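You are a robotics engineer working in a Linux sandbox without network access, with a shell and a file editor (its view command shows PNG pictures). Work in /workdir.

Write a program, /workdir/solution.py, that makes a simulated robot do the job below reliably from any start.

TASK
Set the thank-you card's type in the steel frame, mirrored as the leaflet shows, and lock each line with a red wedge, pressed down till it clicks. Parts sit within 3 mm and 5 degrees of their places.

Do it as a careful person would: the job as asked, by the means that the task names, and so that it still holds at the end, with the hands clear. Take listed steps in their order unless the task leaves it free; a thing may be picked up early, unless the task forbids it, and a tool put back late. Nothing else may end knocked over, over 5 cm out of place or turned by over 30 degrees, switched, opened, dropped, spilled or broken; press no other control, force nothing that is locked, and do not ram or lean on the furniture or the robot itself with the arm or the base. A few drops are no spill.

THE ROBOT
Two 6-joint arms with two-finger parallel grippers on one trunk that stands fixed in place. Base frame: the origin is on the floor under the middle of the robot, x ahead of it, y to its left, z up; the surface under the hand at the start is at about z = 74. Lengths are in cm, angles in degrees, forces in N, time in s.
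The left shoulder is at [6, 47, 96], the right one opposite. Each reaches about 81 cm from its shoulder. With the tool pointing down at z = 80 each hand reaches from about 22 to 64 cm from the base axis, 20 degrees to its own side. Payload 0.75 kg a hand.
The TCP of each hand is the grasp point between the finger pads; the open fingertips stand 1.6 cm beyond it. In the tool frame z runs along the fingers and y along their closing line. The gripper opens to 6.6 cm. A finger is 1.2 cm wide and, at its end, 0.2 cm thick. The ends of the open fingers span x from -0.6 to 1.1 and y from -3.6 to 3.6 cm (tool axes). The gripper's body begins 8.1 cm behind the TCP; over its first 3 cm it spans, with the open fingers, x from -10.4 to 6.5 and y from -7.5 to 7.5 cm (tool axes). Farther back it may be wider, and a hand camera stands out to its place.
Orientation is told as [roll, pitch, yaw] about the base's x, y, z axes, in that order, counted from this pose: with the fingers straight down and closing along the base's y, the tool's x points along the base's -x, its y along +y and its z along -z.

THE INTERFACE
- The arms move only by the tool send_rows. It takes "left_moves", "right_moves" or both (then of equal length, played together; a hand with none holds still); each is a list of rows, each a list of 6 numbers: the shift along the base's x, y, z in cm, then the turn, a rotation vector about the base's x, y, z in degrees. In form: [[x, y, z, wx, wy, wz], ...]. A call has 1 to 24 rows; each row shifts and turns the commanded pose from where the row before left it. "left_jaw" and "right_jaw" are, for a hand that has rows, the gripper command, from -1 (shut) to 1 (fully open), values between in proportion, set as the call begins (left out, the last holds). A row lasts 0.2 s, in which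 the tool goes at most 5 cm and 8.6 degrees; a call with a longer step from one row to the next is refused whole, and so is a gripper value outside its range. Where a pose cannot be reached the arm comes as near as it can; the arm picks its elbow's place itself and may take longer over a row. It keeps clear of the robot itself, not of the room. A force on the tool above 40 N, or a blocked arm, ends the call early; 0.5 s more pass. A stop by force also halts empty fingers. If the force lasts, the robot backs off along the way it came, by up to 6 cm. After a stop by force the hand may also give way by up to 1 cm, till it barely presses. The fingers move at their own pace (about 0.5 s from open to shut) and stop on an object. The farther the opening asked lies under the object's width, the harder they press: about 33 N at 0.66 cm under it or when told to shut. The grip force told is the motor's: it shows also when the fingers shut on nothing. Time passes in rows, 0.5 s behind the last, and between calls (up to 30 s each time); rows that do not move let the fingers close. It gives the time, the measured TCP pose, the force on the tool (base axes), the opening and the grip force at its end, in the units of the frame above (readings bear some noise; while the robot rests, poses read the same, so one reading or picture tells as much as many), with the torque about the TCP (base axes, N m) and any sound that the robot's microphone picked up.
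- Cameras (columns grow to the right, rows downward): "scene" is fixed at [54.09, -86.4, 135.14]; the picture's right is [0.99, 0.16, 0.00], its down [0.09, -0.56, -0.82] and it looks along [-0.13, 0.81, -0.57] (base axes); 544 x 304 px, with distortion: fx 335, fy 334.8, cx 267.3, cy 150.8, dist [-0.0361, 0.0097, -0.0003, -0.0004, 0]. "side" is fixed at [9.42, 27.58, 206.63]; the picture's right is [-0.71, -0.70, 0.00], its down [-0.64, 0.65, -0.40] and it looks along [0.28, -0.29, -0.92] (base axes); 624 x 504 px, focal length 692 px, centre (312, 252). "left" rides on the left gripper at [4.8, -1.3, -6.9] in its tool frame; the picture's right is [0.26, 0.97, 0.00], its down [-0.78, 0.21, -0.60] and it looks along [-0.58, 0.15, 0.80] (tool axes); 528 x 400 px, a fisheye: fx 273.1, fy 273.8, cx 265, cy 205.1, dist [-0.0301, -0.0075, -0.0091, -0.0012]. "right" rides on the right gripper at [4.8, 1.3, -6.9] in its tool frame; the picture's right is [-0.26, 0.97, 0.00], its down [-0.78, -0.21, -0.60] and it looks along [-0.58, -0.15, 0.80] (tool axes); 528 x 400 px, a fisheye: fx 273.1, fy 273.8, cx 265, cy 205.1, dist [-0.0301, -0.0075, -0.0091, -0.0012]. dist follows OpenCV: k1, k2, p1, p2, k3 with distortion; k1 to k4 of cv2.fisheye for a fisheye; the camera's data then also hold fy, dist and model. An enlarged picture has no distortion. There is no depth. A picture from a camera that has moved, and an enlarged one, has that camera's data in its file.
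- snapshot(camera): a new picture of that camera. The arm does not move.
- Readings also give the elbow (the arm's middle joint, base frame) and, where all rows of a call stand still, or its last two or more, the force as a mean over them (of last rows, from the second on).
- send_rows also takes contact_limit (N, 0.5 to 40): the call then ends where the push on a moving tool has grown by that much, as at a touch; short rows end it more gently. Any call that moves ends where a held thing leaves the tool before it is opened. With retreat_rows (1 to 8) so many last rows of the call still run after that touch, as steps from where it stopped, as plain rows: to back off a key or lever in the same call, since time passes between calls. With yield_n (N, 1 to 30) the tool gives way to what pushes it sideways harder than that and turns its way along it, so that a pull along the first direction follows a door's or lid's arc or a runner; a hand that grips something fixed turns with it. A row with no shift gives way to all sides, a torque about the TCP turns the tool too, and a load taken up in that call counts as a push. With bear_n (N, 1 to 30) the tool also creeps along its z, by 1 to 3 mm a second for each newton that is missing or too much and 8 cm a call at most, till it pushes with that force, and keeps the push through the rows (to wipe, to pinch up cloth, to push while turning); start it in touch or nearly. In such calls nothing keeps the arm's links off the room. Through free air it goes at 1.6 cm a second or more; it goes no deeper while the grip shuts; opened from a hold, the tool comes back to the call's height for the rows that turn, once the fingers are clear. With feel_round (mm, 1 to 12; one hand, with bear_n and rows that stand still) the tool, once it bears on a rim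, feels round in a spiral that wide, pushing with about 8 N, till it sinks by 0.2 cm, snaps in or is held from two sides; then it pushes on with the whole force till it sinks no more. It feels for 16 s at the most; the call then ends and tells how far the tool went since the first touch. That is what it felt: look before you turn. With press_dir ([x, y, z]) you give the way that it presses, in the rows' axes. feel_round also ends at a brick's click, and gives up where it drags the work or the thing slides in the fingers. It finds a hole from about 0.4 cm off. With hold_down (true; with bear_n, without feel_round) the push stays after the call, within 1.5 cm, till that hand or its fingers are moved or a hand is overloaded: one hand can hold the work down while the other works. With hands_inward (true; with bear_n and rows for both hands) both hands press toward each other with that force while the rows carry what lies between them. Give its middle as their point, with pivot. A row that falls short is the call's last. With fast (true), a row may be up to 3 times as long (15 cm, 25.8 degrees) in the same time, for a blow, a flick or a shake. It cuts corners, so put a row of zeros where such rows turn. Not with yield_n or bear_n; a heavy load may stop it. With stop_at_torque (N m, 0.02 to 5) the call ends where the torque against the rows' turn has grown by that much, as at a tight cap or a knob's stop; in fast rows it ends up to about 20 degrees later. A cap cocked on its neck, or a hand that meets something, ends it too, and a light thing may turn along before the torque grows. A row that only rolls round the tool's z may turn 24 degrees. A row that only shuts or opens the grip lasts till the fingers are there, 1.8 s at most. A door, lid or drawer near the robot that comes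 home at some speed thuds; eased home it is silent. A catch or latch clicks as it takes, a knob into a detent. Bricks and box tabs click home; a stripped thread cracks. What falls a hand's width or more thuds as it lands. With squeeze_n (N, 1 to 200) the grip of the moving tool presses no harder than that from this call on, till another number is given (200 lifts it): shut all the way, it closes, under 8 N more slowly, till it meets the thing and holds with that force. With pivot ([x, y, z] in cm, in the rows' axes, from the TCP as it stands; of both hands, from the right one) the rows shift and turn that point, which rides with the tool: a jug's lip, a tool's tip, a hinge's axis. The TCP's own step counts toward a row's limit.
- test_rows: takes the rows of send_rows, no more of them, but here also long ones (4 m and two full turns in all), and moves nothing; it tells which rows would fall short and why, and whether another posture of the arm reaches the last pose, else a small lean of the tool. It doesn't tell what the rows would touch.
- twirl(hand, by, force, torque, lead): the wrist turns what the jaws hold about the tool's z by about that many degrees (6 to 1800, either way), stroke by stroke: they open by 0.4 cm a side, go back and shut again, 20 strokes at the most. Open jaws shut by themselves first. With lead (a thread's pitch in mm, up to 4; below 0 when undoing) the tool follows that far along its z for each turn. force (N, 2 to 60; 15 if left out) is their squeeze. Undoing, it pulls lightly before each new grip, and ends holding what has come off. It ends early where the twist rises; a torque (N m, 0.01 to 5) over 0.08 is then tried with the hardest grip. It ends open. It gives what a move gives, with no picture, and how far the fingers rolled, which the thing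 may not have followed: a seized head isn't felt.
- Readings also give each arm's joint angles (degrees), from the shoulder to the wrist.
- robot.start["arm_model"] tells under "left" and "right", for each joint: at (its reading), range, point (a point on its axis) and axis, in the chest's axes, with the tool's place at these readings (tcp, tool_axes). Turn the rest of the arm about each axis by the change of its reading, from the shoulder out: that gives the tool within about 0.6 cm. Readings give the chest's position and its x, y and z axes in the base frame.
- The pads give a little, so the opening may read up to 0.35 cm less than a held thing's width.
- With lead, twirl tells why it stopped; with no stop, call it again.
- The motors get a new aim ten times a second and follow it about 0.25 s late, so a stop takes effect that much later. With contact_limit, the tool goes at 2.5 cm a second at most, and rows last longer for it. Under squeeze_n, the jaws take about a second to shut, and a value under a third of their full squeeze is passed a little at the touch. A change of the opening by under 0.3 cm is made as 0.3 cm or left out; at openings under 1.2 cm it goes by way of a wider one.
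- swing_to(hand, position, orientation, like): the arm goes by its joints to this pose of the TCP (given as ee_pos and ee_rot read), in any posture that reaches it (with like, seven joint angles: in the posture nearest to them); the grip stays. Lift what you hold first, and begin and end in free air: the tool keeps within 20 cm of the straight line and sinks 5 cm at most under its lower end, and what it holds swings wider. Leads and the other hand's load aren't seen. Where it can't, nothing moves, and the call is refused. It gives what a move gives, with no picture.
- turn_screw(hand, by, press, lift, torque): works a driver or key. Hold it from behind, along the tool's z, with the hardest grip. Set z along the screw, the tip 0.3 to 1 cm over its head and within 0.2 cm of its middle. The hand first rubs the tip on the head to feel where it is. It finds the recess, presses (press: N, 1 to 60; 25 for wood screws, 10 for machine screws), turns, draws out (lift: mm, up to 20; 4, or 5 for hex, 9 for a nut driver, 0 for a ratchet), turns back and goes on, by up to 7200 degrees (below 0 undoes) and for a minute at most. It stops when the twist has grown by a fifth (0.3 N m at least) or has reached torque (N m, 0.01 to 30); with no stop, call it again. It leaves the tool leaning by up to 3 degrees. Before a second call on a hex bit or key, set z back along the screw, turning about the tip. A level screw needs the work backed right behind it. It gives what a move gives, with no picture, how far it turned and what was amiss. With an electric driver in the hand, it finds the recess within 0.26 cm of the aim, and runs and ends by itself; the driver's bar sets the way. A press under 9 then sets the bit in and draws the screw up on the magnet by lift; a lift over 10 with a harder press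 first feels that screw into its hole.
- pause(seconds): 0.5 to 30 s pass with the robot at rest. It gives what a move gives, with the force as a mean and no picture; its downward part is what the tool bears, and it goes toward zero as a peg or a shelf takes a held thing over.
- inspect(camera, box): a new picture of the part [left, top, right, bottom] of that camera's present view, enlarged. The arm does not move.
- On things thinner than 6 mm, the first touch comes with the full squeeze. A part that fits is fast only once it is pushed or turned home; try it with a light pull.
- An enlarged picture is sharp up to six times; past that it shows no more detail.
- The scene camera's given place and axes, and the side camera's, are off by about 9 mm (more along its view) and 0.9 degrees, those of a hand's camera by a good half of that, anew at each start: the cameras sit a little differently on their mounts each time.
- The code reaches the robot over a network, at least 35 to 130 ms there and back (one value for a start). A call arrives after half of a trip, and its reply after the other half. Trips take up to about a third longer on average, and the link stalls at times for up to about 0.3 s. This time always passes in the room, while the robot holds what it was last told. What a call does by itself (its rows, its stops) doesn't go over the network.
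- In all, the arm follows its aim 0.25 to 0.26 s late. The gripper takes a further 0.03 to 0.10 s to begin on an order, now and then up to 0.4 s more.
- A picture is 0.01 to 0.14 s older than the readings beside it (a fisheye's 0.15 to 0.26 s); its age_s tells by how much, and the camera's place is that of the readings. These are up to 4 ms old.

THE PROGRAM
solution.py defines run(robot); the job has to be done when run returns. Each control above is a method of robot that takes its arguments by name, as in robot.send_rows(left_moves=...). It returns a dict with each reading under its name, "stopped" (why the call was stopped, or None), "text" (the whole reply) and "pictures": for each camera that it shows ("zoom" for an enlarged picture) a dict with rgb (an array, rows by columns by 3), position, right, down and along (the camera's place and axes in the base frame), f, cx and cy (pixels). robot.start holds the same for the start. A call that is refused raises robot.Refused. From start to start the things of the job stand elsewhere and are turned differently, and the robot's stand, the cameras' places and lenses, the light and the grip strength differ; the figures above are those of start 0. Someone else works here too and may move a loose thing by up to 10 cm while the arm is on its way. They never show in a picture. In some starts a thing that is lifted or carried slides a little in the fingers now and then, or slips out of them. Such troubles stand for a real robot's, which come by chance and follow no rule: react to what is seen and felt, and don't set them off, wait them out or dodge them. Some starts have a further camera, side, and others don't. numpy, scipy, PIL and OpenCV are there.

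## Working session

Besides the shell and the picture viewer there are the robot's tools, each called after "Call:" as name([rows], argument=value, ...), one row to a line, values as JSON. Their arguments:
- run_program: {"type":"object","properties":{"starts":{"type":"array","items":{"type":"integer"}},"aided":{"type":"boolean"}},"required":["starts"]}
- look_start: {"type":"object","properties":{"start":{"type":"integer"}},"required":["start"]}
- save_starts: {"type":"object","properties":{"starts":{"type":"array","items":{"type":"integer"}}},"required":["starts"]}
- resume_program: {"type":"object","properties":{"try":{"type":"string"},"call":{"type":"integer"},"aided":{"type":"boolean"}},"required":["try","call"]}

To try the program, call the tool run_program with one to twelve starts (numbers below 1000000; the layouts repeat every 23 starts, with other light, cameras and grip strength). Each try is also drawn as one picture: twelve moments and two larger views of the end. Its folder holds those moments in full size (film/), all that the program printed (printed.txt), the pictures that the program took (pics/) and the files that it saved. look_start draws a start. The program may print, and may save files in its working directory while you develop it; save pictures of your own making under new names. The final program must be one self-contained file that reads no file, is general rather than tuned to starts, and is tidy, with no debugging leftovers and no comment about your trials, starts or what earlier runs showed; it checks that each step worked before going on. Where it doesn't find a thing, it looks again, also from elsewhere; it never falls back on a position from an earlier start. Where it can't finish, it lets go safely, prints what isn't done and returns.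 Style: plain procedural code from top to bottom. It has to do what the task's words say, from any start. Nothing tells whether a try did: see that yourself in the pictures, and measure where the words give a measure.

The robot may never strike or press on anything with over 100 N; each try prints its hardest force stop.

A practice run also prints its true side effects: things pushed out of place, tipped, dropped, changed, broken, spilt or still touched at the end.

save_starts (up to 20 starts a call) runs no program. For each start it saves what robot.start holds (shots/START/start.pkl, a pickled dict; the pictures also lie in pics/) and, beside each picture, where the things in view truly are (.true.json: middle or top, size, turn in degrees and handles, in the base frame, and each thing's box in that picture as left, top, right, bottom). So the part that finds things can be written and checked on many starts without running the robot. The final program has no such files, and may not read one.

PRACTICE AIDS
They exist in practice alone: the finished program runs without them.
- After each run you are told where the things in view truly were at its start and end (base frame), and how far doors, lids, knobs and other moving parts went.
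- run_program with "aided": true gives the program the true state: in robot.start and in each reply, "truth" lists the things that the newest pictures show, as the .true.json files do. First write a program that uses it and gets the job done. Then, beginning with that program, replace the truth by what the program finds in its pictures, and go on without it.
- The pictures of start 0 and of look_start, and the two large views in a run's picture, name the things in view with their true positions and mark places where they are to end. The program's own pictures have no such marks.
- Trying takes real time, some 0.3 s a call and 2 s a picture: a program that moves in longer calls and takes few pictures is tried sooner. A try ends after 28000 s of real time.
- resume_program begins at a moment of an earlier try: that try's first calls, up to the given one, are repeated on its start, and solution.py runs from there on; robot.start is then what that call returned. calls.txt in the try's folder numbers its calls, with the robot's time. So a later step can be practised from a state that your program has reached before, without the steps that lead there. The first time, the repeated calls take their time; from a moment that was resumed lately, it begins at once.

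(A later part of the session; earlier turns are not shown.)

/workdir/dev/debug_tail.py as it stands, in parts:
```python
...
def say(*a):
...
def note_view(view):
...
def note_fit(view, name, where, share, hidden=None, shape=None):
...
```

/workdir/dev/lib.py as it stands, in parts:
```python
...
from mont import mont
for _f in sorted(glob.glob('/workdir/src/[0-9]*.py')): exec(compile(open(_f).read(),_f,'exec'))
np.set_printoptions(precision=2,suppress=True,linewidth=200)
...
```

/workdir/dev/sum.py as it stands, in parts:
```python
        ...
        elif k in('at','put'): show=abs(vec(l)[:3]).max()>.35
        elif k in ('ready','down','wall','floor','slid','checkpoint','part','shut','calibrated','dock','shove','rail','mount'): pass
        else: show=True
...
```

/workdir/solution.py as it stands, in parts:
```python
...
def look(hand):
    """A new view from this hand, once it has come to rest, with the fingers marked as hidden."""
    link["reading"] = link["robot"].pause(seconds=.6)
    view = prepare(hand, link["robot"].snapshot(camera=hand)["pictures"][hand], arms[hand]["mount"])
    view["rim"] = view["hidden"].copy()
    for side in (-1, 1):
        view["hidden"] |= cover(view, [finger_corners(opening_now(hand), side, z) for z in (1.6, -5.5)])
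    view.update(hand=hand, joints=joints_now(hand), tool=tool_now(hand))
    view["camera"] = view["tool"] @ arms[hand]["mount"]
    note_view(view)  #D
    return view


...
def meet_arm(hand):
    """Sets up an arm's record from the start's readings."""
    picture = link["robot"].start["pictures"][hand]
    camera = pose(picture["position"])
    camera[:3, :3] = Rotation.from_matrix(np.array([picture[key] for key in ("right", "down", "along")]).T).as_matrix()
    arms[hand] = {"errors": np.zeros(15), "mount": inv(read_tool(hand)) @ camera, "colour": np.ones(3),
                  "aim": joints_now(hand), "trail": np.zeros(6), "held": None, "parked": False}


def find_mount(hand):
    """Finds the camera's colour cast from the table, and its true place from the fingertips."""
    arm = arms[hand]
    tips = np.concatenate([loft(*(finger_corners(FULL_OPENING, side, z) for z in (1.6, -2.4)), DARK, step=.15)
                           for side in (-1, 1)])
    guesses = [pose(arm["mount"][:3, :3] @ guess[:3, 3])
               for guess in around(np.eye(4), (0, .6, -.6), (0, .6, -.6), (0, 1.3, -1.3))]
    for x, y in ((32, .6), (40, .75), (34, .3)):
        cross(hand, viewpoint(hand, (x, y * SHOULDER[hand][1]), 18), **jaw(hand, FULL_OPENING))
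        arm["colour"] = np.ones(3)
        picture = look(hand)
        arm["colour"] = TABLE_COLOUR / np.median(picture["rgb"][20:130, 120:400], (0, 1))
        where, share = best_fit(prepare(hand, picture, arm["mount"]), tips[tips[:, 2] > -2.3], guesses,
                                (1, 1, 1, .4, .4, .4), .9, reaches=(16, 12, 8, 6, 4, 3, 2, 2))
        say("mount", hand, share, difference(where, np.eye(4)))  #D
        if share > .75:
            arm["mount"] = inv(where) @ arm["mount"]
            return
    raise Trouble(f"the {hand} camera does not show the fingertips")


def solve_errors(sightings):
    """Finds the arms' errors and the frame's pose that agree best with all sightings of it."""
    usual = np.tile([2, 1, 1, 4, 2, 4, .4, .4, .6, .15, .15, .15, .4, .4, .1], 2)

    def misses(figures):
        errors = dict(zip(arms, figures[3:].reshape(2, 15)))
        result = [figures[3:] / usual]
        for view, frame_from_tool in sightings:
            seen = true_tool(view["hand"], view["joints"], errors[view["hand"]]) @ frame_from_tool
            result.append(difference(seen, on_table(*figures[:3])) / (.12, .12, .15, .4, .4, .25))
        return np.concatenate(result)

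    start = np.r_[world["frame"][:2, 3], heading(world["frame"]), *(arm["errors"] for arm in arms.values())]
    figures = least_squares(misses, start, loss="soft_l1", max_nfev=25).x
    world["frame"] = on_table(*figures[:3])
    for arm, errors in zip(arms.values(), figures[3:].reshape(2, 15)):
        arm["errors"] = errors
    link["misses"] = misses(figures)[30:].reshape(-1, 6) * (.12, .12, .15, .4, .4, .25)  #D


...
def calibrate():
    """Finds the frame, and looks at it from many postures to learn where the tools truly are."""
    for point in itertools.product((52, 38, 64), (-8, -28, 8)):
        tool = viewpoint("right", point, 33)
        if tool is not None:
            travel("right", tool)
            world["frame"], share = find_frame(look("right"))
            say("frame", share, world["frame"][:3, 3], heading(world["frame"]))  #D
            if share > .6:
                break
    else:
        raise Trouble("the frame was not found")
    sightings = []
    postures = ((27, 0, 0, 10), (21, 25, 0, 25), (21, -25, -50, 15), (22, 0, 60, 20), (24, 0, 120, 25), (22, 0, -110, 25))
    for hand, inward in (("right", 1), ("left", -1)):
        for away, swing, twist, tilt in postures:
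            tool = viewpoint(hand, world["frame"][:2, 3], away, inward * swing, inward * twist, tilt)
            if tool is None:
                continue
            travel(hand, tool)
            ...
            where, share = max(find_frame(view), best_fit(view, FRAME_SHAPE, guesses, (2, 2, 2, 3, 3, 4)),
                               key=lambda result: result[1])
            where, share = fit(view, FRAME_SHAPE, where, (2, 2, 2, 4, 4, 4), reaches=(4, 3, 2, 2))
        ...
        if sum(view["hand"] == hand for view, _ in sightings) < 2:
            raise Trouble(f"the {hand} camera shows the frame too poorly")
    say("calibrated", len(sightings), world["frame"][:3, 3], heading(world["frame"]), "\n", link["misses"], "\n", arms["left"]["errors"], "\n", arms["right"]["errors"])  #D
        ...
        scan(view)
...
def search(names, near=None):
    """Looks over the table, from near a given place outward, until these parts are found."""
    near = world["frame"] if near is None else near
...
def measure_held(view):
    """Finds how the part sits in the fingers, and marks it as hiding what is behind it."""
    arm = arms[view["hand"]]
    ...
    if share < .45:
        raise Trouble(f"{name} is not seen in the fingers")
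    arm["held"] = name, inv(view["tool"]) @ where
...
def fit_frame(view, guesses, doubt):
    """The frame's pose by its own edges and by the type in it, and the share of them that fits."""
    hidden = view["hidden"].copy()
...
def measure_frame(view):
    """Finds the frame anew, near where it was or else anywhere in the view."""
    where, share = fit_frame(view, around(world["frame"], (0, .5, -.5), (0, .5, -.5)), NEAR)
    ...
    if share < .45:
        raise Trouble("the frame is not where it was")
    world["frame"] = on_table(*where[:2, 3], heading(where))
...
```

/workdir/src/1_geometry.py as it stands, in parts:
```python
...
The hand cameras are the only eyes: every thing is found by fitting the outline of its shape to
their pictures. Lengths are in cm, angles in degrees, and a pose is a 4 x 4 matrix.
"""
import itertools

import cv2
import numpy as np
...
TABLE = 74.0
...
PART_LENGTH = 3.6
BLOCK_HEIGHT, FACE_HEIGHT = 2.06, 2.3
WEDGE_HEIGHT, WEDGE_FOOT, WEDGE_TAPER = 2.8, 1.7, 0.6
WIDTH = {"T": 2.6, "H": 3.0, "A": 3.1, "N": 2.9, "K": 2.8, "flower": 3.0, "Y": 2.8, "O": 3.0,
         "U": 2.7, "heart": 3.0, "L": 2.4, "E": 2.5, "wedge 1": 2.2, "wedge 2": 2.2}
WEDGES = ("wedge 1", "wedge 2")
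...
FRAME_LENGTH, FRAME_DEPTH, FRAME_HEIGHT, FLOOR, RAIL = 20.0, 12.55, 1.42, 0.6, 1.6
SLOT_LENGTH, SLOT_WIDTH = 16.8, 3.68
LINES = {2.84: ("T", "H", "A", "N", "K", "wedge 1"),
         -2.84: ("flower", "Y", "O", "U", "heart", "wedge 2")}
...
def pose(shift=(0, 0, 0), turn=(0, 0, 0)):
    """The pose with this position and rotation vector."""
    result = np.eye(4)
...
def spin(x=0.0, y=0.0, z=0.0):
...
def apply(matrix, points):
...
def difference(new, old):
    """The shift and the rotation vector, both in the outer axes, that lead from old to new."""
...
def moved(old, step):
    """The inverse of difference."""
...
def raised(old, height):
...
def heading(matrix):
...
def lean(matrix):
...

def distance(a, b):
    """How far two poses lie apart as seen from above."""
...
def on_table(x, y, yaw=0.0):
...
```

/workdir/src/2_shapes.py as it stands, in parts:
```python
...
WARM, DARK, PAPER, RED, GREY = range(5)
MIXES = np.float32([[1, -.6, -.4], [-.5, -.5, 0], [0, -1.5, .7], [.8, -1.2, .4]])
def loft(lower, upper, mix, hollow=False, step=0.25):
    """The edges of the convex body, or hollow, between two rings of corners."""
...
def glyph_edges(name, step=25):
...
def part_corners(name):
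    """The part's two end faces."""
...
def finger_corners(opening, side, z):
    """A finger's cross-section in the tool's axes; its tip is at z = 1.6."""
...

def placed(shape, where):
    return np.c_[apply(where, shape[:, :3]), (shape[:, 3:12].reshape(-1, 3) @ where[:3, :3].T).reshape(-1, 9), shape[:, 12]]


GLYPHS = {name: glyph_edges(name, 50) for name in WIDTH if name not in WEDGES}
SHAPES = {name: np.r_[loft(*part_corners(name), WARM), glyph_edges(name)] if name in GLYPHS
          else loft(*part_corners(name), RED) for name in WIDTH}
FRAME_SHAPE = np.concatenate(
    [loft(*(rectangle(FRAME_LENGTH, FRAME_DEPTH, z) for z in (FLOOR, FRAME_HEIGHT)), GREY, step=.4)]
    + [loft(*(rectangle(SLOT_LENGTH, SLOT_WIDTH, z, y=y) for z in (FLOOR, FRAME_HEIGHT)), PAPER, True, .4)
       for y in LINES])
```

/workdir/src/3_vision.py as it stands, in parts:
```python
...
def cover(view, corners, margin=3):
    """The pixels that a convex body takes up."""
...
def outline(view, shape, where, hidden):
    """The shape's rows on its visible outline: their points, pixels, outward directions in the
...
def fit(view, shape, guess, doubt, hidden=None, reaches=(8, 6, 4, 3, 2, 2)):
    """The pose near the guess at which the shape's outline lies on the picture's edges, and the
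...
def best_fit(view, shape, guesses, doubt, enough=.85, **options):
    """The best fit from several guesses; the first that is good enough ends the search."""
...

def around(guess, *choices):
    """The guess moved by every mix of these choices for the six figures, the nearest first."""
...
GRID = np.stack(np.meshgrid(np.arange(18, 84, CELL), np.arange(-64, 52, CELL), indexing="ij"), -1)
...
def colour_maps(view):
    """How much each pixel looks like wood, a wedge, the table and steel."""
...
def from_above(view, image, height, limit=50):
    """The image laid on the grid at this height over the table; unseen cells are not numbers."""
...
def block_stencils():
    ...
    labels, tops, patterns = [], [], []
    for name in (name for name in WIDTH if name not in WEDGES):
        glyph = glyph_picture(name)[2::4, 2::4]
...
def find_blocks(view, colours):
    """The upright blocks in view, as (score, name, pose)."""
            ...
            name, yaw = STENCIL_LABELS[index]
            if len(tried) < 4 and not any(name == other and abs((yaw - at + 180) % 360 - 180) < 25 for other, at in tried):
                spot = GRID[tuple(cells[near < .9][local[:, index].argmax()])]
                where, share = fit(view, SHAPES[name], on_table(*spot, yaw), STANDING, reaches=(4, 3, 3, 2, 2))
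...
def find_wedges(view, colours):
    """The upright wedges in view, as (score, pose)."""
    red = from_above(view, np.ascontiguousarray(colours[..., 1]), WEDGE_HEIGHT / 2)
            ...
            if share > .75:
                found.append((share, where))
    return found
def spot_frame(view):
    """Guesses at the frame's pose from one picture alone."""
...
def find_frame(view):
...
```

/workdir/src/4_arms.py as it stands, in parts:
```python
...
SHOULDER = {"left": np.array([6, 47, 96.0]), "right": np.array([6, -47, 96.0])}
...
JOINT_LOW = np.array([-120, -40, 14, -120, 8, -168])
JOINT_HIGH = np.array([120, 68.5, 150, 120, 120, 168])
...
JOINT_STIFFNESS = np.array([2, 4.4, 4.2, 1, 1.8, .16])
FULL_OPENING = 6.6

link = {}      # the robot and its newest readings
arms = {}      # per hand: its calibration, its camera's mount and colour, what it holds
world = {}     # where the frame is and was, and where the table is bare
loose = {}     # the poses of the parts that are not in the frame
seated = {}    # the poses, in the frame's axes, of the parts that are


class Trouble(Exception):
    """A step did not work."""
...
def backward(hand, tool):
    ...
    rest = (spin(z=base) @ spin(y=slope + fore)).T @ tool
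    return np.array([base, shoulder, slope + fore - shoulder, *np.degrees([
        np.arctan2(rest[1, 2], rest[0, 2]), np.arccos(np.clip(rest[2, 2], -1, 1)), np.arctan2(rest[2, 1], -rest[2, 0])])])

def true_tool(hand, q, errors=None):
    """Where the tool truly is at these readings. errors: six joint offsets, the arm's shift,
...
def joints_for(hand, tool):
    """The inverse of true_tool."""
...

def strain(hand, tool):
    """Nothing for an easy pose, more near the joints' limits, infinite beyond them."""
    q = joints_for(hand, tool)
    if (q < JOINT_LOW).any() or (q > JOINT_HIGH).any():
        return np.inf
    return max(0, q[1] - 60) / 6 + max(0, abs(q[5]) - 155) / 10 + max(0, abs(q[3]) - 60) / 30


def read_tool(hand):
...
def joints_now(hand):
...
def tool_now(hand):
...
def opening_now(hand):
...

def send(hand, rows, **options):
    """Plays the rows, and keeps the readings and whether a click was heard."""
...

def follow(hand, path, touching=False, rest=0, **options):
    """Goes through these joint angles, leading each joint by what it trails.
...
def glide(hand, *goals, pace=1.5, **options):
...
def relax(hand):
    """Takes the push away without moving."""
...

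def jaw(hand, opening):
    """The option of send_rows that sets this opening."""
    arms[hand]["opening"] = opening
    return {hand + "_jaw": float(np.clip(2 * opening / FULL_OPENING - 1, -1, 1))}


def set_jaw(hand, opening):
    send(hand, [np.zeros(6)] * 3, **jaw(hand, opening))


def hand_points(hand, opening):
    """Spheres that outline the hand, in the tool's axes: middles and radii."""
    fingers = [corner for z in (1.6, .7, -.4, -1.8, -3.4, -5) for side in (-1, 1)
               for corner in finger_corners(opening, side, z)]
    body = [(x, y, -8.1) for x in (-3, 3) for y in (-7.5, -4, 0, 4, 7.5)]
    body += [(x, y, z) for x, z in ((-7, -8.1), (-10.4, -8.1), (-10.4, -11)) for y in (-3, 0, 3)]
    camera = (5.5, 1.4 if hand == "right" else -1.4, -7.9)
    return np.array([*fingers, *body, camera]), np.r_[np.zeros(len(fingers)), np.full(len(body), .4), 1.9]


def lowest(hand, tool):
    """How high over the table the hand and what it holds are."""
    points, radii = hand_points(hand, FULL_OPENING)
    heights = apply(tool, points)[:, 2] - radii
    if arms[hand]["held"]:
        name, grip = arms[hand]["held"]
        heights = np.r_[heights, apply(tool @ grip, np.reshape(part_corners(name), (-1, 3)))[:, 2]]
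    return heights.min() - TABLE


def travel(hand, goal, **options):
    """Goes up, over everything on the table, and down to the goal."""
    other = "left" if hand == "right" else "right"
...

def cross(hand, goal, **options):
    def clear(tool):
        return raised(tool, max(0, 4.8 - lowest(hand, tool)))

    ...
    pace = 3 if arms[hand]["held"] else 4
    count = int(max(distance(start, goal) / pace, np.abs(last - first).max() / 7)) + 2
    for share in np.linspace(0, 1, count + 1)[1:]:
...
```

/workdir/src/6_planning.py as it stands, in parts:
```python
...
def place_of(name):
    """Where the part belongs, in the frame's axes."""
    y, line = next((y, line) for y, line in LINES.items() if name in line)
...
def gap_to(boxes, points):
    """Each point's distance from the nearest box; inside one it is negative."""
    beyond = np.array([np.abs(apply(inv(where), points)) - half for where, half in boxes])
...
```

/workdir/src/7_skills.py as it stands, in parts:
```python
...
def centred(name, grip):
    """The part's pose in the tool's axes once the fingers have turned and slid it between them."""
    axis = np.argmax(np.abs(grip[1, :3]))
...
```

```bash
cd /workdir && cp -r src src_v1 && python3 - <<'E'
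import re
def sub(f,a,b,n=1):
    s=open('src/'+f).read();assert s.count(a)>=1,(f,a);open('src/'+f,'w').write(s.replace(a,b,n))
# ---- geometry
sub('1_geometry.py','import itertools\n','import itertools\nfrom contextlib import suppress\n')
sub('1_geometry.py','''def distance(a, b):''','''def level(matrix):
    return pose(matrix[:3, 3], (0, 0, heading(matrix)))


def distance(a, b):''')
# ---- shapes
sub('2_shapes.py','''def placed(shape, where):
    return np.c_[apply(where, shape[:, :3]), (shape[:, 3:12].reshape(-1, 3) @ where[:3, :3].T).reshape(-1, 9), shape[:, 12]]


GLYPHS = {name: glyph_edges(name, 50) for name in WIDTH if name not in WEDGES}
SHAPES = {name: np.r_[loft(*part_corners(name), WARM), glyph_edges(name)] if name in GLYPHS
          else loft(*part_corners(name), RED) for name in WIDTH}
''','''def placed(shape, where):
    directions = shape[:, 3:12].reshape(-1, 3) @ where[:3, :3].T
    return np.c_[apply(where, shape[:, :3]), directions.reshape(-1, 9), shape[:, 12]]


def body(name, where):
    return apply(where, np.reshape(part_corners(name), (-1, 3)))


def size_of(name):
    return np.array([WIDTH[name], PART_LENGTH, WEDGE_HEIGHT if name in WEDGES else FACE_HEIGHT])


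def middle_of(name):
    return pose((0, 0, size_of(name)[2] / 2))


def underside(name, where):
    """Axes, in the part's own, at the middle of the face that it lies on."""
    face = max(FACES, key=lambda face: (where @ face)[2, 2])
    return middle_of(name) @ face @ pose((0, 0, -abs(face[:3, 2] @ size_of(name)) / 2))


def laid(name, where):
    """The part's pose once it has settled on the table."""
    base = underside(name, where)
    return on_table(*(where @ base)[:2, 3], heading(where @ base)) @ inv(base)


FACES = [spin(), spin(x=90), spin(x=-90), spin(y=90), spin(y=-90), spin(x=180)]
BODIES = {name: loft(*part_corners(name), RED if name in WEDGES else WARM) for name in WIDTH}
GLYPHS = {name: glyph_edges(name) for name in WIDTH if name not in WEDGES}
SHAPES = {name: np.r_[BODIES[name], GLYPHS[name]] if name in GLYPHS else BODIES[name] for name in WIDTH}
TOPS = {name: GLYPHS.get(name, shape[shape[:, 2] > WEDGE_HEIGHT - .7]) for name, shape in BODIES.items()}
''')
# ---- vision
sub('3_vision.py','''def around(guess''','''def shape_seen(view, name, where):
    """A part's shape, without its glyph where that is turned away or seen edge on."""
    ray = apply(inv(where), view["camera"][:3, 3]) - (0, 0, FACE_HEIGHT)
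    return SHAPES[name] if ray[2] > .15 * norm(ray) else BODIES[name]


def around(guess''')
sub('3_vision.py','''    for name in (name for name in WIDTH if name not in WEDGES):''','''    for name in GLYPHS:''')
sub('3_vision.py','''            if len(tried) < 4 and not any(name == other and abs((yaw - at + 180) % 360 - 180) < 25 for other, at in tried):
''','''            alike = any(name == other and abs((yaw - at + 180) % 360 - 180) < 25 for other, at in tried)
            if len(tried) < 4 and not alike:
''')
# ---- arms
sub('4_arms.py','''FULL_OPENING = 6.6
''','''FULL_OPENING = 6.6
# The arms stand on a platform behind the table: its front and its top.
PLATFORM_X, PLATFORM_Z = 17.3, 84
''')
sub('4_arms.py','''world = {}     # where the frame is and was, and where the table is bare
loose = {}     # the poses of the parts that are not in the frame
seated = {}    # the poses, in the frame's axes, of the parts that are
''','''world = {}     # where the frame is and was, and where the table is bare
loose = {}     # the poses of the parts that lie about
lost = {}      # where the parts last were that have fallen or gone from their place
seated = {}    # the poses, in the frame's axes, of the parts that are set
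''')
sub('4_arms.py','''def strain(hand, tool):
    """Nothing for an easy pose, more near the joints' limits, infinite beyond them."""
    q = joints_for(hand, tool)
    if (q < JOINT_LOW).any() or (q > JOINT_HIGH).any():
        return np.inf
    return max(0, q[1] - 60) / 6 + max(0, abs(q[5]) - 155) / 10 + max(0, abs(q[3]) - 60) / 30
''','''@cache
def hand_points(hand, opening):
    """Spheres that outline the hand, in the tool's axes: middles and radii."""
    side = 1 if hand == "right" else -1
    spheres = [(*corner, 0) for z in (1.6, .7, -.4, -1.8, -3.4, -5) for finger in (-1, 1)
               for corner in finger_corners(opening, finger, z)]
    spheres += [(x, y, -8.1, .4) for x in (-3, 3) for y in (-7.5, -4, 0, 4, 7.5)]
    spheres += [(x, y, z, .4) for x, z in ((-7, -8.1), (-10.4, -8.1), (-10.4, -11)) for y in (-3, 0, 3)]
    spheres += [(5.5, 1.4 * side, -7.9, 1.9), (4.5, side, -11, 2.5), (0, 0, -14, 4)]
    return np.array(spheres)[:, :3], np.array(spheres)[:, 3]


def strain(hand, tool):
    """Nothing for an easy pose, more near the joints' limits or the platform, infinite beyond."""
    q = joints_for(hand, tool)
    points, radii = hand_points(hand, FULL_OPENING)
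    room = (norm(np.maximum(apply(tool, points)[:, ::2] - (PLATFORM_X, PLATFORM_Z), 0), axis=1) - radii).min()
    if (q < JOINT_LOW).any() or (q > JOINT_HIGH).any() or room < 1.2:
        return np.inf
    return max(0, q[1] - 60) / 6 + max(0, abs(q[5]) - 155) / 10 + max(0, abs(q[3]) - 60) / 30 + max(0, 3 - room)
''')
sub('1_geometry.py','from contextlib import suppress\n','from contextlib import suppress\nfrom functools import cache\n')
s=open('src/4_arms.py').read()
a=s.index('def send(hand');b=s.index('def follow(')
s=s[:a]+'''def note(reading):
    """Keeps the newest readings, and whether a click was heard."""
    link["reading"] = reading
    link["clicked"] |= any(sound in str(reading.get("heard")) for sound in ("snap", "click"))
    if reading.get("heard"): say("HEARD", reading["heard"])  #D
    if "out of reach" in reading["text"] or "leant" in reading["text"]: say("REACH", [l for l in reading["text"].splitlines() if "reach" in l or "leant" in l])  #D


def send(hand, rows, **options):
    for first in range(0, len(rows), 24):
        chunk = [[float(value) for value in row] for row in rows[first:first + 24]]
        try:
            note(link["robot"].send_rows(**{hand + "_moves": chunk}, **options))
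            stopped = link["reading"]["stopped"]
        except link["robot"].Refused as refusal:
            stopped = refusal
        if stopped:
            arms[hand].update(aim=joints_now(hand), trail=np.zeros(6))
            raise Trouble(f"the {hand} arm was stopped ({stopped})")


'''+s[b:]
a=s.index('def jaw(hand');b=s.index('def travel(')
s=s[:a]+'''def jaw(hand, opening):
    """The option of send_rows that opens the fingers this wide."""
    arms[hand]["opening"] = opening
    return {hand + "_jaw": float(np.clip(2 * opening / FULL_OPENING - 1, -1, 1))}


def shut(hand):
    """Shuts the fingers, and tells how wide the thing between them is."""
    send(hand, [np.zeros(6)] * 3, **{hand + "_jaw": -1.0})
    return opening_now(hand)


def let_go(hand):
    """Opens the fingers as wide as they were before, and lifts them clear."""
    relax(hand)
    send(hand, [np.zeros(6)] * 3, **jaw(hand, arms[hand]["opening"]))
    arms[hand]["held"] = None
    glide(hand, raised(tool_now(hand), 4), pace=1)


def lowest(hand, tool):
    """How high the hand and what it holds are over the table, or over the platform's margin."""
    points, radii = hand_points(hand, FULL_OPENING)
    points = apply(tool, points) - radii[:, None]
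    if arms[hand]["held"]:
        name, grip = arms[hand]["held"]
        points = np.r_[points, body(name, tool @ grip)]
    return (points[:, 2] - np.interp(points[:, 0] - PLATFORM_X, (1, 3), (PLATFORM_Z - 3, TABLE))).min()


'''+s[b:]
s=s.replace('''    count = int(max(distance(start, goal) / pace''','''    count = int(max(distance(start, goal) / pace''')
s=s.replace('''def cross(hand, goal, **options):
    def clear''','''def cross(hand, goal, **options):
    """Goes up, over everything on the table, and down to the goal."""
    def clear''').replace('''def travel(hand, goal, **options):
    """Goes up, over everything on the table, and down to the goal."""''','''def travel(hand, goal, **options):
    """Crosses to the goal, with the other arm out of the way."""''')
s=s.replace('''        np.arctan2(rest[1, 2], rest[0, 2]), np.arccos(np.clip(rest[2, 2], -1, 1)), np.arctan2(rest[2, 1], -rest[2, 0])])])''','''XX''').replace('''    return np.array([base, shoulder, slope + fore - shoulder, *np.degrees([
XX''','''    turns = np.arctan2(rest[1, 2], rest[0, 2]), np.radians(lean(rest)), np.arctan2(rest[2, 1], -rest[2, 0])
    return np.array([base, shoulder, slope + fore - shoulder, *np.degrees(turns)])''')
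open('src/4_arms.py','w').write(s.rstrip('\n')+'\n\n\n')
E
cat > src/5_looking.py <<'E'
# ------------------------------------------------------------------------------ learning the arms

TABLE_COLOUR = (140, 155, 125)
GAZE = np.array([-.35, 0, .94])


def prepare(hand, picture, camera):
    rgb = np.float32(picture["rgb"] * arms[hand]["colour"])
    rows, columns = np.indices(rgb.shape[:2])
    hidden = np.hypot(columns - picture["cx"], rows - picture["cy"]) > .93 * picture["f"]
    hidden[:4] = hidden[-4:] = hidden[:, :4] = hidden[:, -4:] = True
    soft = cv2.GaussianBlur(rgb, (0, 0), 1)
    greyness = soft @ np.float32([400, -800, 400]) / (soft.sum(2) + 30)
    mixes = np.dstack([cv2.GaussianBlur(rgb @ MIXES.T, (0, 0), .7), greyness])
    return dict(picture, rgb=rgb, mixes=mixes, camera=camera, hidden=hidden)


def look(hand):
    """A new view from this hand, once it has come to rest, with the fingers marked as hidden."""
    note(link["robot"].pause(seconds=.6))
    view = prepare(hand, link["robot"].snapshot(camera=hand)["pictures"][hand], arms[hand]["mount"])
    view["rim"] = view["hidden"].copy()
    for side in (-1, 1):
        view["hidden"] |= cover(view, [finger_corners(opening_now(hand), side, z) for z in (1.6, -5.5)])
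    view.update(hand=hand, joints=joints_now(hand), tool=tool_now(hand))
    view["camera"] = view["tool"] @ arms[hand]["mount"]
    note_view(view)  #D
    return view


def look_at(hand, point, away=26, swing=0, twist=0, tilt=10):
    """A view of this point of the table, with the tool tilted outward as far as it has to be,
    or None where the arm cannot get such a view."""
    offset = np.asarray(point) - SHOULDER[hand][:2]
    bearing = np.degrees(np.arctan2(offset[1], offset[0]))
    for more in range(0, 45, 5):
        tool = spin(z=bearing + swing) @ spin(y=180 - tilt - more) @ spin(z=twist)
        tool[:3, 3] = (*point, TABLE) - apply(tool, arms[hand]["mount"][:3, 3] + away * GAZE)
        if strain(hand, tool) < .7 and lowest(hand, tool) > 6:
            travel(hand, tool, **jaw(hand, FULL_OPENING))
            return look(hand)
    return None


def meet_arm(hand):
    """Sets up an arm's record from the start's readings."""
    picture = link["robot"].start["pictures"][hand]
    camera = pose(picture["position"])
    axes = np.array([picture[key] for key in ("right", "down", "along")]).T
    camera[:3, :3] = Rotation.from_matrix(axes).as_matrix()
    arms[hand] = {"errors": np.zeros(15), "mount": inv(read_tool(hand)) @ camera, "colour": np.ones(3),
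                  "aim": joints_now(hand), "trail": np.zeros(6), "opening": FULL_OPENING,
                  "held": None, "parked": False}


def find_mount(hand):
    """Finds the camera's colour cast from the table, and its true place from the fingertips."""
    arm = arms[hand]
    tips = np.concatenate([loft(*(finger_corners(FULL_OPENING, side, z) for z in (1.6, -2.4)), DARK, step=.15)
                           for side in (-1, 1)])
    guesses = [pose(arm["mount"][:3, :3] @ guess[:3, 3])
               for guess in around(np.eye(4), (0, .6, -.6), (0, .6, -.6), (0, 1.3, -1.3))]
    for x, y in ((32, .6), (40, .75), (34, .3)):
        arm["colour"] = np.ones(3)
        picture = look_at(hand, (x, y * SHOULDER[hand][1]), 18)
        if picture:
            arm["colour"] = TABLE_COLOUR / np.median(picture["rgb"][20:130, 120:400], (0, 1))
            where, share = best_fit(prepare(hand, picture, arm["mount"]), tips[tips[:, 2] > -2.3], guesses,
                                    (1, 1, 1, .4, .4, .4), .9, reaches=(16, 12, 8, 6, 4, 3, 2, 2))
            say("mount", hand, share, difference(where, np.eye(4)))  #D
            if share > .75:
                arm["mount"] = inv(where) @ arm["mount"]
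                return
    raise Trouble(f"the {hand} camera does not show the fingertips")


def solve_errors(sightings):
    """Finds the arms' errors and the frame's pose that agree best with all sightings of it."""
    usual = np.tile([2, 1, 1, 4, 2, 4, .4, .4, .6, .15, .15, .15, .4, .4, .1], 2)

    def misses(figures):
        errors = dict(zip(arms, figures[3:].reshape(2, 15)))
        result = [figures[3:] / usual]
        for view, frame_from_tool in sightings:
            seen = true_tool(view["hand"], view["joints"], errors[view["hand"]]) @ frame_from_tool
            result.append(difference(seen, on_table(*figures[:3])) / (.12, .12, .15, .4, .4, .25))
        return np.concatenate(result)

    start = np.r_[world["frame"][:2, 3], heading(world["frame"]), *(arm["errors"] for arm in arms.values())]
    figures = least_squares(misses, start, loss="soft_l1", max_nfev=25).x
    world["frame"] = on_table(*figures[:3])
    for arm, errors in zip(arms.values(), figures[3:].reshape(2, 15)):
        arm["errors"] = errors
    link["misses"] = misses(figures)[30:].reshape(-1, 6) * (.12, .12, .15, .4, .4, .25)  #D
    return np.mean(np.abs(misses(figures)[30:]))


def calibrate():
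    """Finds the frame, and looks at it from many postures to learn where the tools truly are."""
    for arm in arms.values():
        arm["errors"] = np.zeros(15)
    for point in itertools.product((52, 38, 64), (-8, -28, 8)):
        view = look_at("right", point, 33)
        if view:
            world["frame"], share = find_frame(view)
            say("frame", share, world["frame"][:3, 3], heading(world["frame"]))  #D
            if share > .6:
                break
    else:
        raise Trouble("the frame was not found")
    sightings, misfit = [], np.inf
    postures = ((27, 0, 0, 10), (21, 25, 0, 25), (21, -25, -50, 15), (22, 0, 60, 20), (24, 0, 120, 25),
                (22, 0, -110, 25))
    for hand, inward in (("right", 1), ("left", -1)):
        for away, swing, twist, tilt in postures:
            view = look_at(hand, world["frame"][:2, 3], away, inward * swing, inward * twist, tilt)
            if not view:
                continue
            guesses = around(world["frame"], (0, .7, -.7), (0, .7, -.7))
            where, share = max(find_frame(view), best_fit(view, FRAME_SHAPE, guesses, (2, 2, 2, 3, 3, 4)),
                               key=lambda result: result[1])
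            where, share = fit(view, FRAME_SHAPE, where, (2, 2, 2, 4, 4, 4), reaches=(4, 3, 2, 2))
            note_fit(view, "frame", where, share)  #D
            if share > .65 and abs(heading(inv(where) @ world["frame"])) < 30:
                sightings.append((view, inv(view["tool"]) @ where))
                misfit = solve_errors(sightings)
        if sum(view["hand"] == hand for view, _ in sightings) < 2:
            raise Trouble(f"the {hand} camera shows the frame too poorly")
    say("calibrated", len(sightings), misfit, world["frame"][:3, 3], heading(world["frame"]), "\n", link["misses"], "\n", arms["left"]["errors"], "\n", arms["right"]["errors"])  #D
    if misfit > 2:
        raise Trouble("the views of the frame do not agree")
    for view, _ in sightings:
        view["camera"] = true_tool(view["hand"], view["joints"]) @ arms[view["hand"]]["mount"]
        scan(view)


# ------------------------------------------------------------------------------ keeping track

HELD = (.4, .4, .4, 2, 2, 2)
NEAR = (.5, .5, .3, .5, .5, 2)


def place_of(name):
    """Where the part belongs, in the frame's axes."""
    y, line = next((y, line) for y, line in LINES.items() if name in line)
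    before = sum(WIDTH[other] for other in line[:line.index(name)])
    return pose((SLOT_LENGTH / 2 - before - WIDTH[name] / 2, y, FLOOR))


def known_parts():
    return {**loose, **{name: world["frame"] @ where for name, where in seated.items()}}


def obstacles(but=None):
    """The frame and the parts as boxes: the pose of each one's middle, and its half sizes."""
    length, depth = FRAME_LENGTH / 2, FRAME_DEPTH / 2
    pieces = [(0, 0, length, depth, FLOOR), (0, 0, length, 1, FRAME_HEIGHT), (0, depth + 1.5, 4.5, 1.6, FRAME_HEIGHT)]
    for side in (-1, 1):
        pieces += [(0, side * (depth - RAIL / 2), length, RAIL / 2, FRAME_HEIGHT),
                   (side * (length - RAIL / 2), 0, RAIL / 2, depth, FRAME_HEIGHT)]
    return ([(world["frame"] @ pose((x, y, top / 2)), (*half, top / 2)) for x, y, *half, top in pieces]
            + [(where @ middle_of(name), size_of(name) / 2) for name, where in known_parts().items() if name != but])


def gap_to(boxes, points):
    """Each point's distance from the nearest box; inside one it is negative."""
    beyond = np.array([np.abs((points - where[:3, 3]) @ where[:3, :3]) - half for where, half in boxes])
    return (norm(np.maximum(beyond, 0), axis=2) + np.minimum(beyond.max(2), 0)).min(0)


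def lose(name, where):
    loose.pop(name, None)
    lost[name] = where


def scan(view):
    """Notes the upright loose parts and the bare table that this view shows."""
    colours = colour_maps(view)
    world["bare"] |= from_above(view, colours, 0, 55)[..., 2] > .5
    world["seen"] |= ~np.isnan(from_above(view, colours, FACE_HEIGHT, 42)[..., 0])
    taken = [*seated, *(arm["held"][0] for arm in arms.values() if arm["held"])]
    for _, name, where in sorted(find_blocks(view, colours) + find_wedges(view, colours), key=lambda entry: entry[0]):
        if name in WEDGES:
            gaps = {other: distance(loose[other], where) if other in loose else 2.5 for other in WEDGES}
            name = min(WEDGES, key=lambda other: (other in taken, gaps[other]))
        if name not in taken and gap_to(obstacles()[:7], apply(where @ middle_of(name), [(0, 0, 0)]))[0] > 1.1:
            for other in [other for other in loose if other != name and distance(loose[other], where) < 1.5]:
                say("RELABEL", other, name, where[:3, 3])  #D
                del loose[other]
            loose[name] = where


def fallen_poses(view, name):
    """Poses at which the part, lying in any way and on anything, fits this view: the best first."""
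    colour = np.ascontiguousarray(colour_maps(view)[..., int(name in WEDGES)])
    for other, where in known_parts().items():
        if fit(view, TOPS[other] if other in seated else shape_seen(view, other, where), where, NEAR)[1] > .7:
            colour[cover(view, body(other, where))] = 0
    boxes, spots, found = obstacles(), [], []
    for height in (1.3, 2, 2.8, 3.5, 4.2):
        filled = cv2.blur(np.nan_to_num(from_above(view, colour, height)), (13, 13))[::5, ::5]
        points = np.c_[GRID[::5, ::5].reshape(-1, 2), np.full(filled.size, TABLE + height)]
        room = np.minimum(gap_to(boxes, points), height)
        spots += [(fill, point) for fill, point, gap in zip(filled.flat, points, room) if fill > .3 and .8 < gap < 1.9]
    for _ in range(8):
        if not spots:
            break
        point = max(spots, key=lambda spot: spot[0])[1]
        spots = [spot for spot in spots if norm(spot[1] - point) > 1.6]
        for face, yaw in itertools.product(FACES, range(0, 360, 30)):
            guess = pose(point, (0, 0, yaw)) @ face.T @ inv(middle_of(name))
            found.append(weigh([view], name, guess, (1, 1, .5, 8, 8, 20), (8, 6, 4, 3, 2)))
    return sorted((entry for entry in found if entry[1] > .55), key=lambda entry: -entry[0])


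def weigh(views, name, where, doubt, reaches=(4, 3, 2, 2)):
    """Fits a part to each view in turn. Gives by how many points more of its outline fits than
    does not, the share that fits, and the last pose."""
    count = good = 0
    for view in views:
        shape = shape_seen(view, name, where)
        where, share = fit(view, shape, where, doubt, reaches=reaches)
        seen = len(outline(view, shape, where, view["hidden"])[0])
        count, good = count + seen, good + share * seen
    return 2 * good - count, good / max(count, 1), where


def examine(view, name):
    """If the view shows something like the fallen part, looks at that from all sides."""
    hand, guesses, views = view["hand"], fallen_poses(view, name), []
    if not guesses:
        return
    point = (guesses[0][2] @ middle_of(name))[:2, 3]
    for twist, tilt in ((110, 20), (-110, 20), (0, 30), (0, 0)):
        view = look_at(hand, point, 19, 0, twist, tilt)
        if view:
            views.append(view)
            scan(view)
            if name in loose:
                return
    guesses = guesses[:8] + [guess for view in views for guess in fallen_poses(view, name)[:8]]
    flips = [middle_of(name) @ spin(*turn) @ inv(middle_of(name)) for turn in np.r_[np.zeros((1, 3)), 180 * np.eye(3)]]
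    refined = [weigh(views * 2, name, where, (.4, .4, .4, 5, 5, 5), (6, 4, 3, 2))[2] for _, _, where in guesses]
    _, share, where = max((weigh(views, name, where @ flip, (.15, .15, .1, .7, .7, .7))
                           for where in refined for flip in flips), key=lambda entry: entry[0])
    say("EXAMINED", name, share, where[:3, 3], where[:3, 2], heading(where @ underside(name, where)))  #D
    for view in views: note_fit(view, name, where, share)  #D
    if share > .62:
        loose[name] = where


def search(names, near):
    """Looks over the table, from near a given place outward, until these parts are found."""
    points = list(itertools.product((32, 44, 55, 66), range(-50, 41, 11)))
    world["seen"][:] = False

    def hand_for(point):
        return "left" if point[1] > 0 else "right"

    def promise(point):
        unseen = 1 - world["seen"][norm(GRID - point, axis=2) < 9].mean()
        return unseen - norm(point - near[:2, 3]) / 45 - .3 * arms[hand_for(point)]["parked"]

    while points and any(name not in loose for name in names):
        point = max(points, key=promise)
        points.remove(point)
        view = look_at(hand_for(point), point)
        if view:
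            scan(view)
            for name in names:
                if name in lost and name not in loose:
                    examine(view, name)


def locate(name):
    search([name], lost.get(name, world["frame"]))
    if name not in loose:
        raise Trouble(f"{name} was not found")
    return loose[name]


def centred(name, grip):
    """The part's pose in the tool's axes once the fingers have turned and slid it between them."""
    axis = np.argmax(np.abs(grip[1, :3]))
    across = grip[:3, axis] * np.sign(grip[1, axis])
    middle = (grip @ middle_of(name))[:3, 3]
    return pose(middle * (1, 0, 1), np.degrees(np.cross(across, (0, 1, 0)))) @ pose(-middle) @ grip


def measure_held(view):
    """Finds how the part sits in the fingers, and marks it as hiding what is behind it."""
    arm = arms[view["hand"]]
    name, grip = arm["held"]
    shape, best = shape_seen(view, name, view["tool"] @ grip), (.45, None)
    for start, tipped in itertools.product((centred(name, grip), grip), (0, 15, -15)):
        if best[0] < .8:
            guesses = [view["tool"] @ moved(guess, np.array([0, 0, 0, 0, tipped, 0]))
                       for guess in around(start, (0, .4, -.4), (0,), (0, .5, -.4))]
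            where, share = best_fit(view, shape, guesses, HELD, .8, hidden=view["rim"], reaches=(10, 8, 6, 4, 3, 2, 2))
            tipping = abs(difference(inv(view["tool"]) @ where, start)[4])
            best = max(best, (share - max(0, tipping - 3) / 60, where), key=lambda entry: entry[0])
    where = best[1]
    if where is None or opening_now(view["hand"]) < 1.5:
        raise Trouble(f"{name} is not seen in the fingers")
    note_fit(view, name, where, best[0], view["rim"])  #D
    say("held", name, best[0], difference(inv(view["tool"]) @ where, grip))  #D
    arm["held"] = name, inv(view["tool"]) @ where
    view["hidden"] |= cover(view, body(name, where))
    return where


def fit_frame(view, guesses, doubt):
    """The frame's pose by its own edges and by the type in it, and the share of them that fits."""
    hidden = view["hidden"].copy()
    for name, where in seated.items():
        hidden |= cover(view, body(name, guesses[0] @ where), 5)
    edges = FRAME_SHAPE[outline(view, FRAME_SHAPE, guesses[0], hidden)[0]]
    pairs = [placed(GLYPHS[name], where) for name, where in seated.items() if name in GLYPHS]
    shape = np.concatenate([edges, *(glyph[np.arange(len(glyph)) % 4 < 2] for glyph in pairs)])
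    where, share = best_fit(view, shape, guesses, doubt, .75, reaches=(10, 8, 6, 4, 3, 2, 2))
    note_fit(view, "frame", where, share, shape=shape)  #D
    say("frame", share, difference(where, world["frame"]))  #D
    return where, share


def measure_frame(view):
    """Finds the frame anew, near where it was or else anywhere in the view."""
    where, share = fit_frame(view, around(world["frame"], (0, .5, -.5), (0, .5, -.5)), NEAR)
    if share < .55:
        where, share = max((where, share), fit_frame(view, spot_frame(view), (2, 2, .4, .5, .5, 8)),
                           key=lambda result: result[1])
    if share < .45:
        raise Trouble("the frame is not where it was")
    world["frame"] = level(where)
    return where


def frame_views():
    """Views of the whole frame from one side after another, each with the frame's pose in it."""
    for away, twist in ((24, 0), (24, 60), (24, -60), (33, 0)):
        view = look_at("right", world["frame"][:2, 3], away, 0, twist)
        if view:
            with suppress(Trouble):
                frame = measure_frame(view)
                scan(view)
                yield view, frame


def look_at_frame():
    if not next(frame_views(), None):
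        raise Trouble("the frame was not found")


def sits_well(view, frame, name, slack):
    """Whether the view shows the part down in its place, or at most slack along the line from it."""
    place = frame @ place_of(name)
    where, share = best_fit(view, TOPS[name], [place @ pose((x, 0, 0)) for x in (0, -.4)], (.4, .3, .3, 1, 1, 3))
    top = inv(place) @ where @ pose((0, 0, size_of(name)[2]))
    off = np.abs(difference(top, pose((0, 0, size_of(name)[2]))))
    say("sits", name, share, difference(top, pose((0, 0, size_of(name)[2]))))  #D
    return share > .6 and (off < (slack, .3, .45, 5, 5, 5)).all()


def misplaced(names, slack):
    """Those of these parts that no view of the frame shows in their places."""
    for view, frame in frame_views():
        names = [name for name in names if not sits_well(view, frame, name, slack)]
        if not names:
            break
    return names


E
python3 - <<'E'
def sub(f,a,b,n=1):
    s=open('/workdir/src/'+f).read();assert s.count(a)>=1,(f,a);open('/workdir/src/'+f,'w').write(s.replace(a,b,n))
sub('3_vision.py','"""The upright wedges in view, as (score, pose)."""','"""The upright wedges in view, as (score, name, pose); the two are alike."""')
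sub('3_vision.py','found.append((share, where))','found.append((share, WEDGES[0], where))')
E
tail -c 200 src/3_vision.py | cat -A | tail -4
```

```text
def find_frame(view):$
    return best_fit(view, FRAME_SHAPE, spot_frame(view), (2, 2, 2, 4, 4, 6), reaches=(10, 8, 6, 5, 4, 3, 2, 2))$
$
$
```

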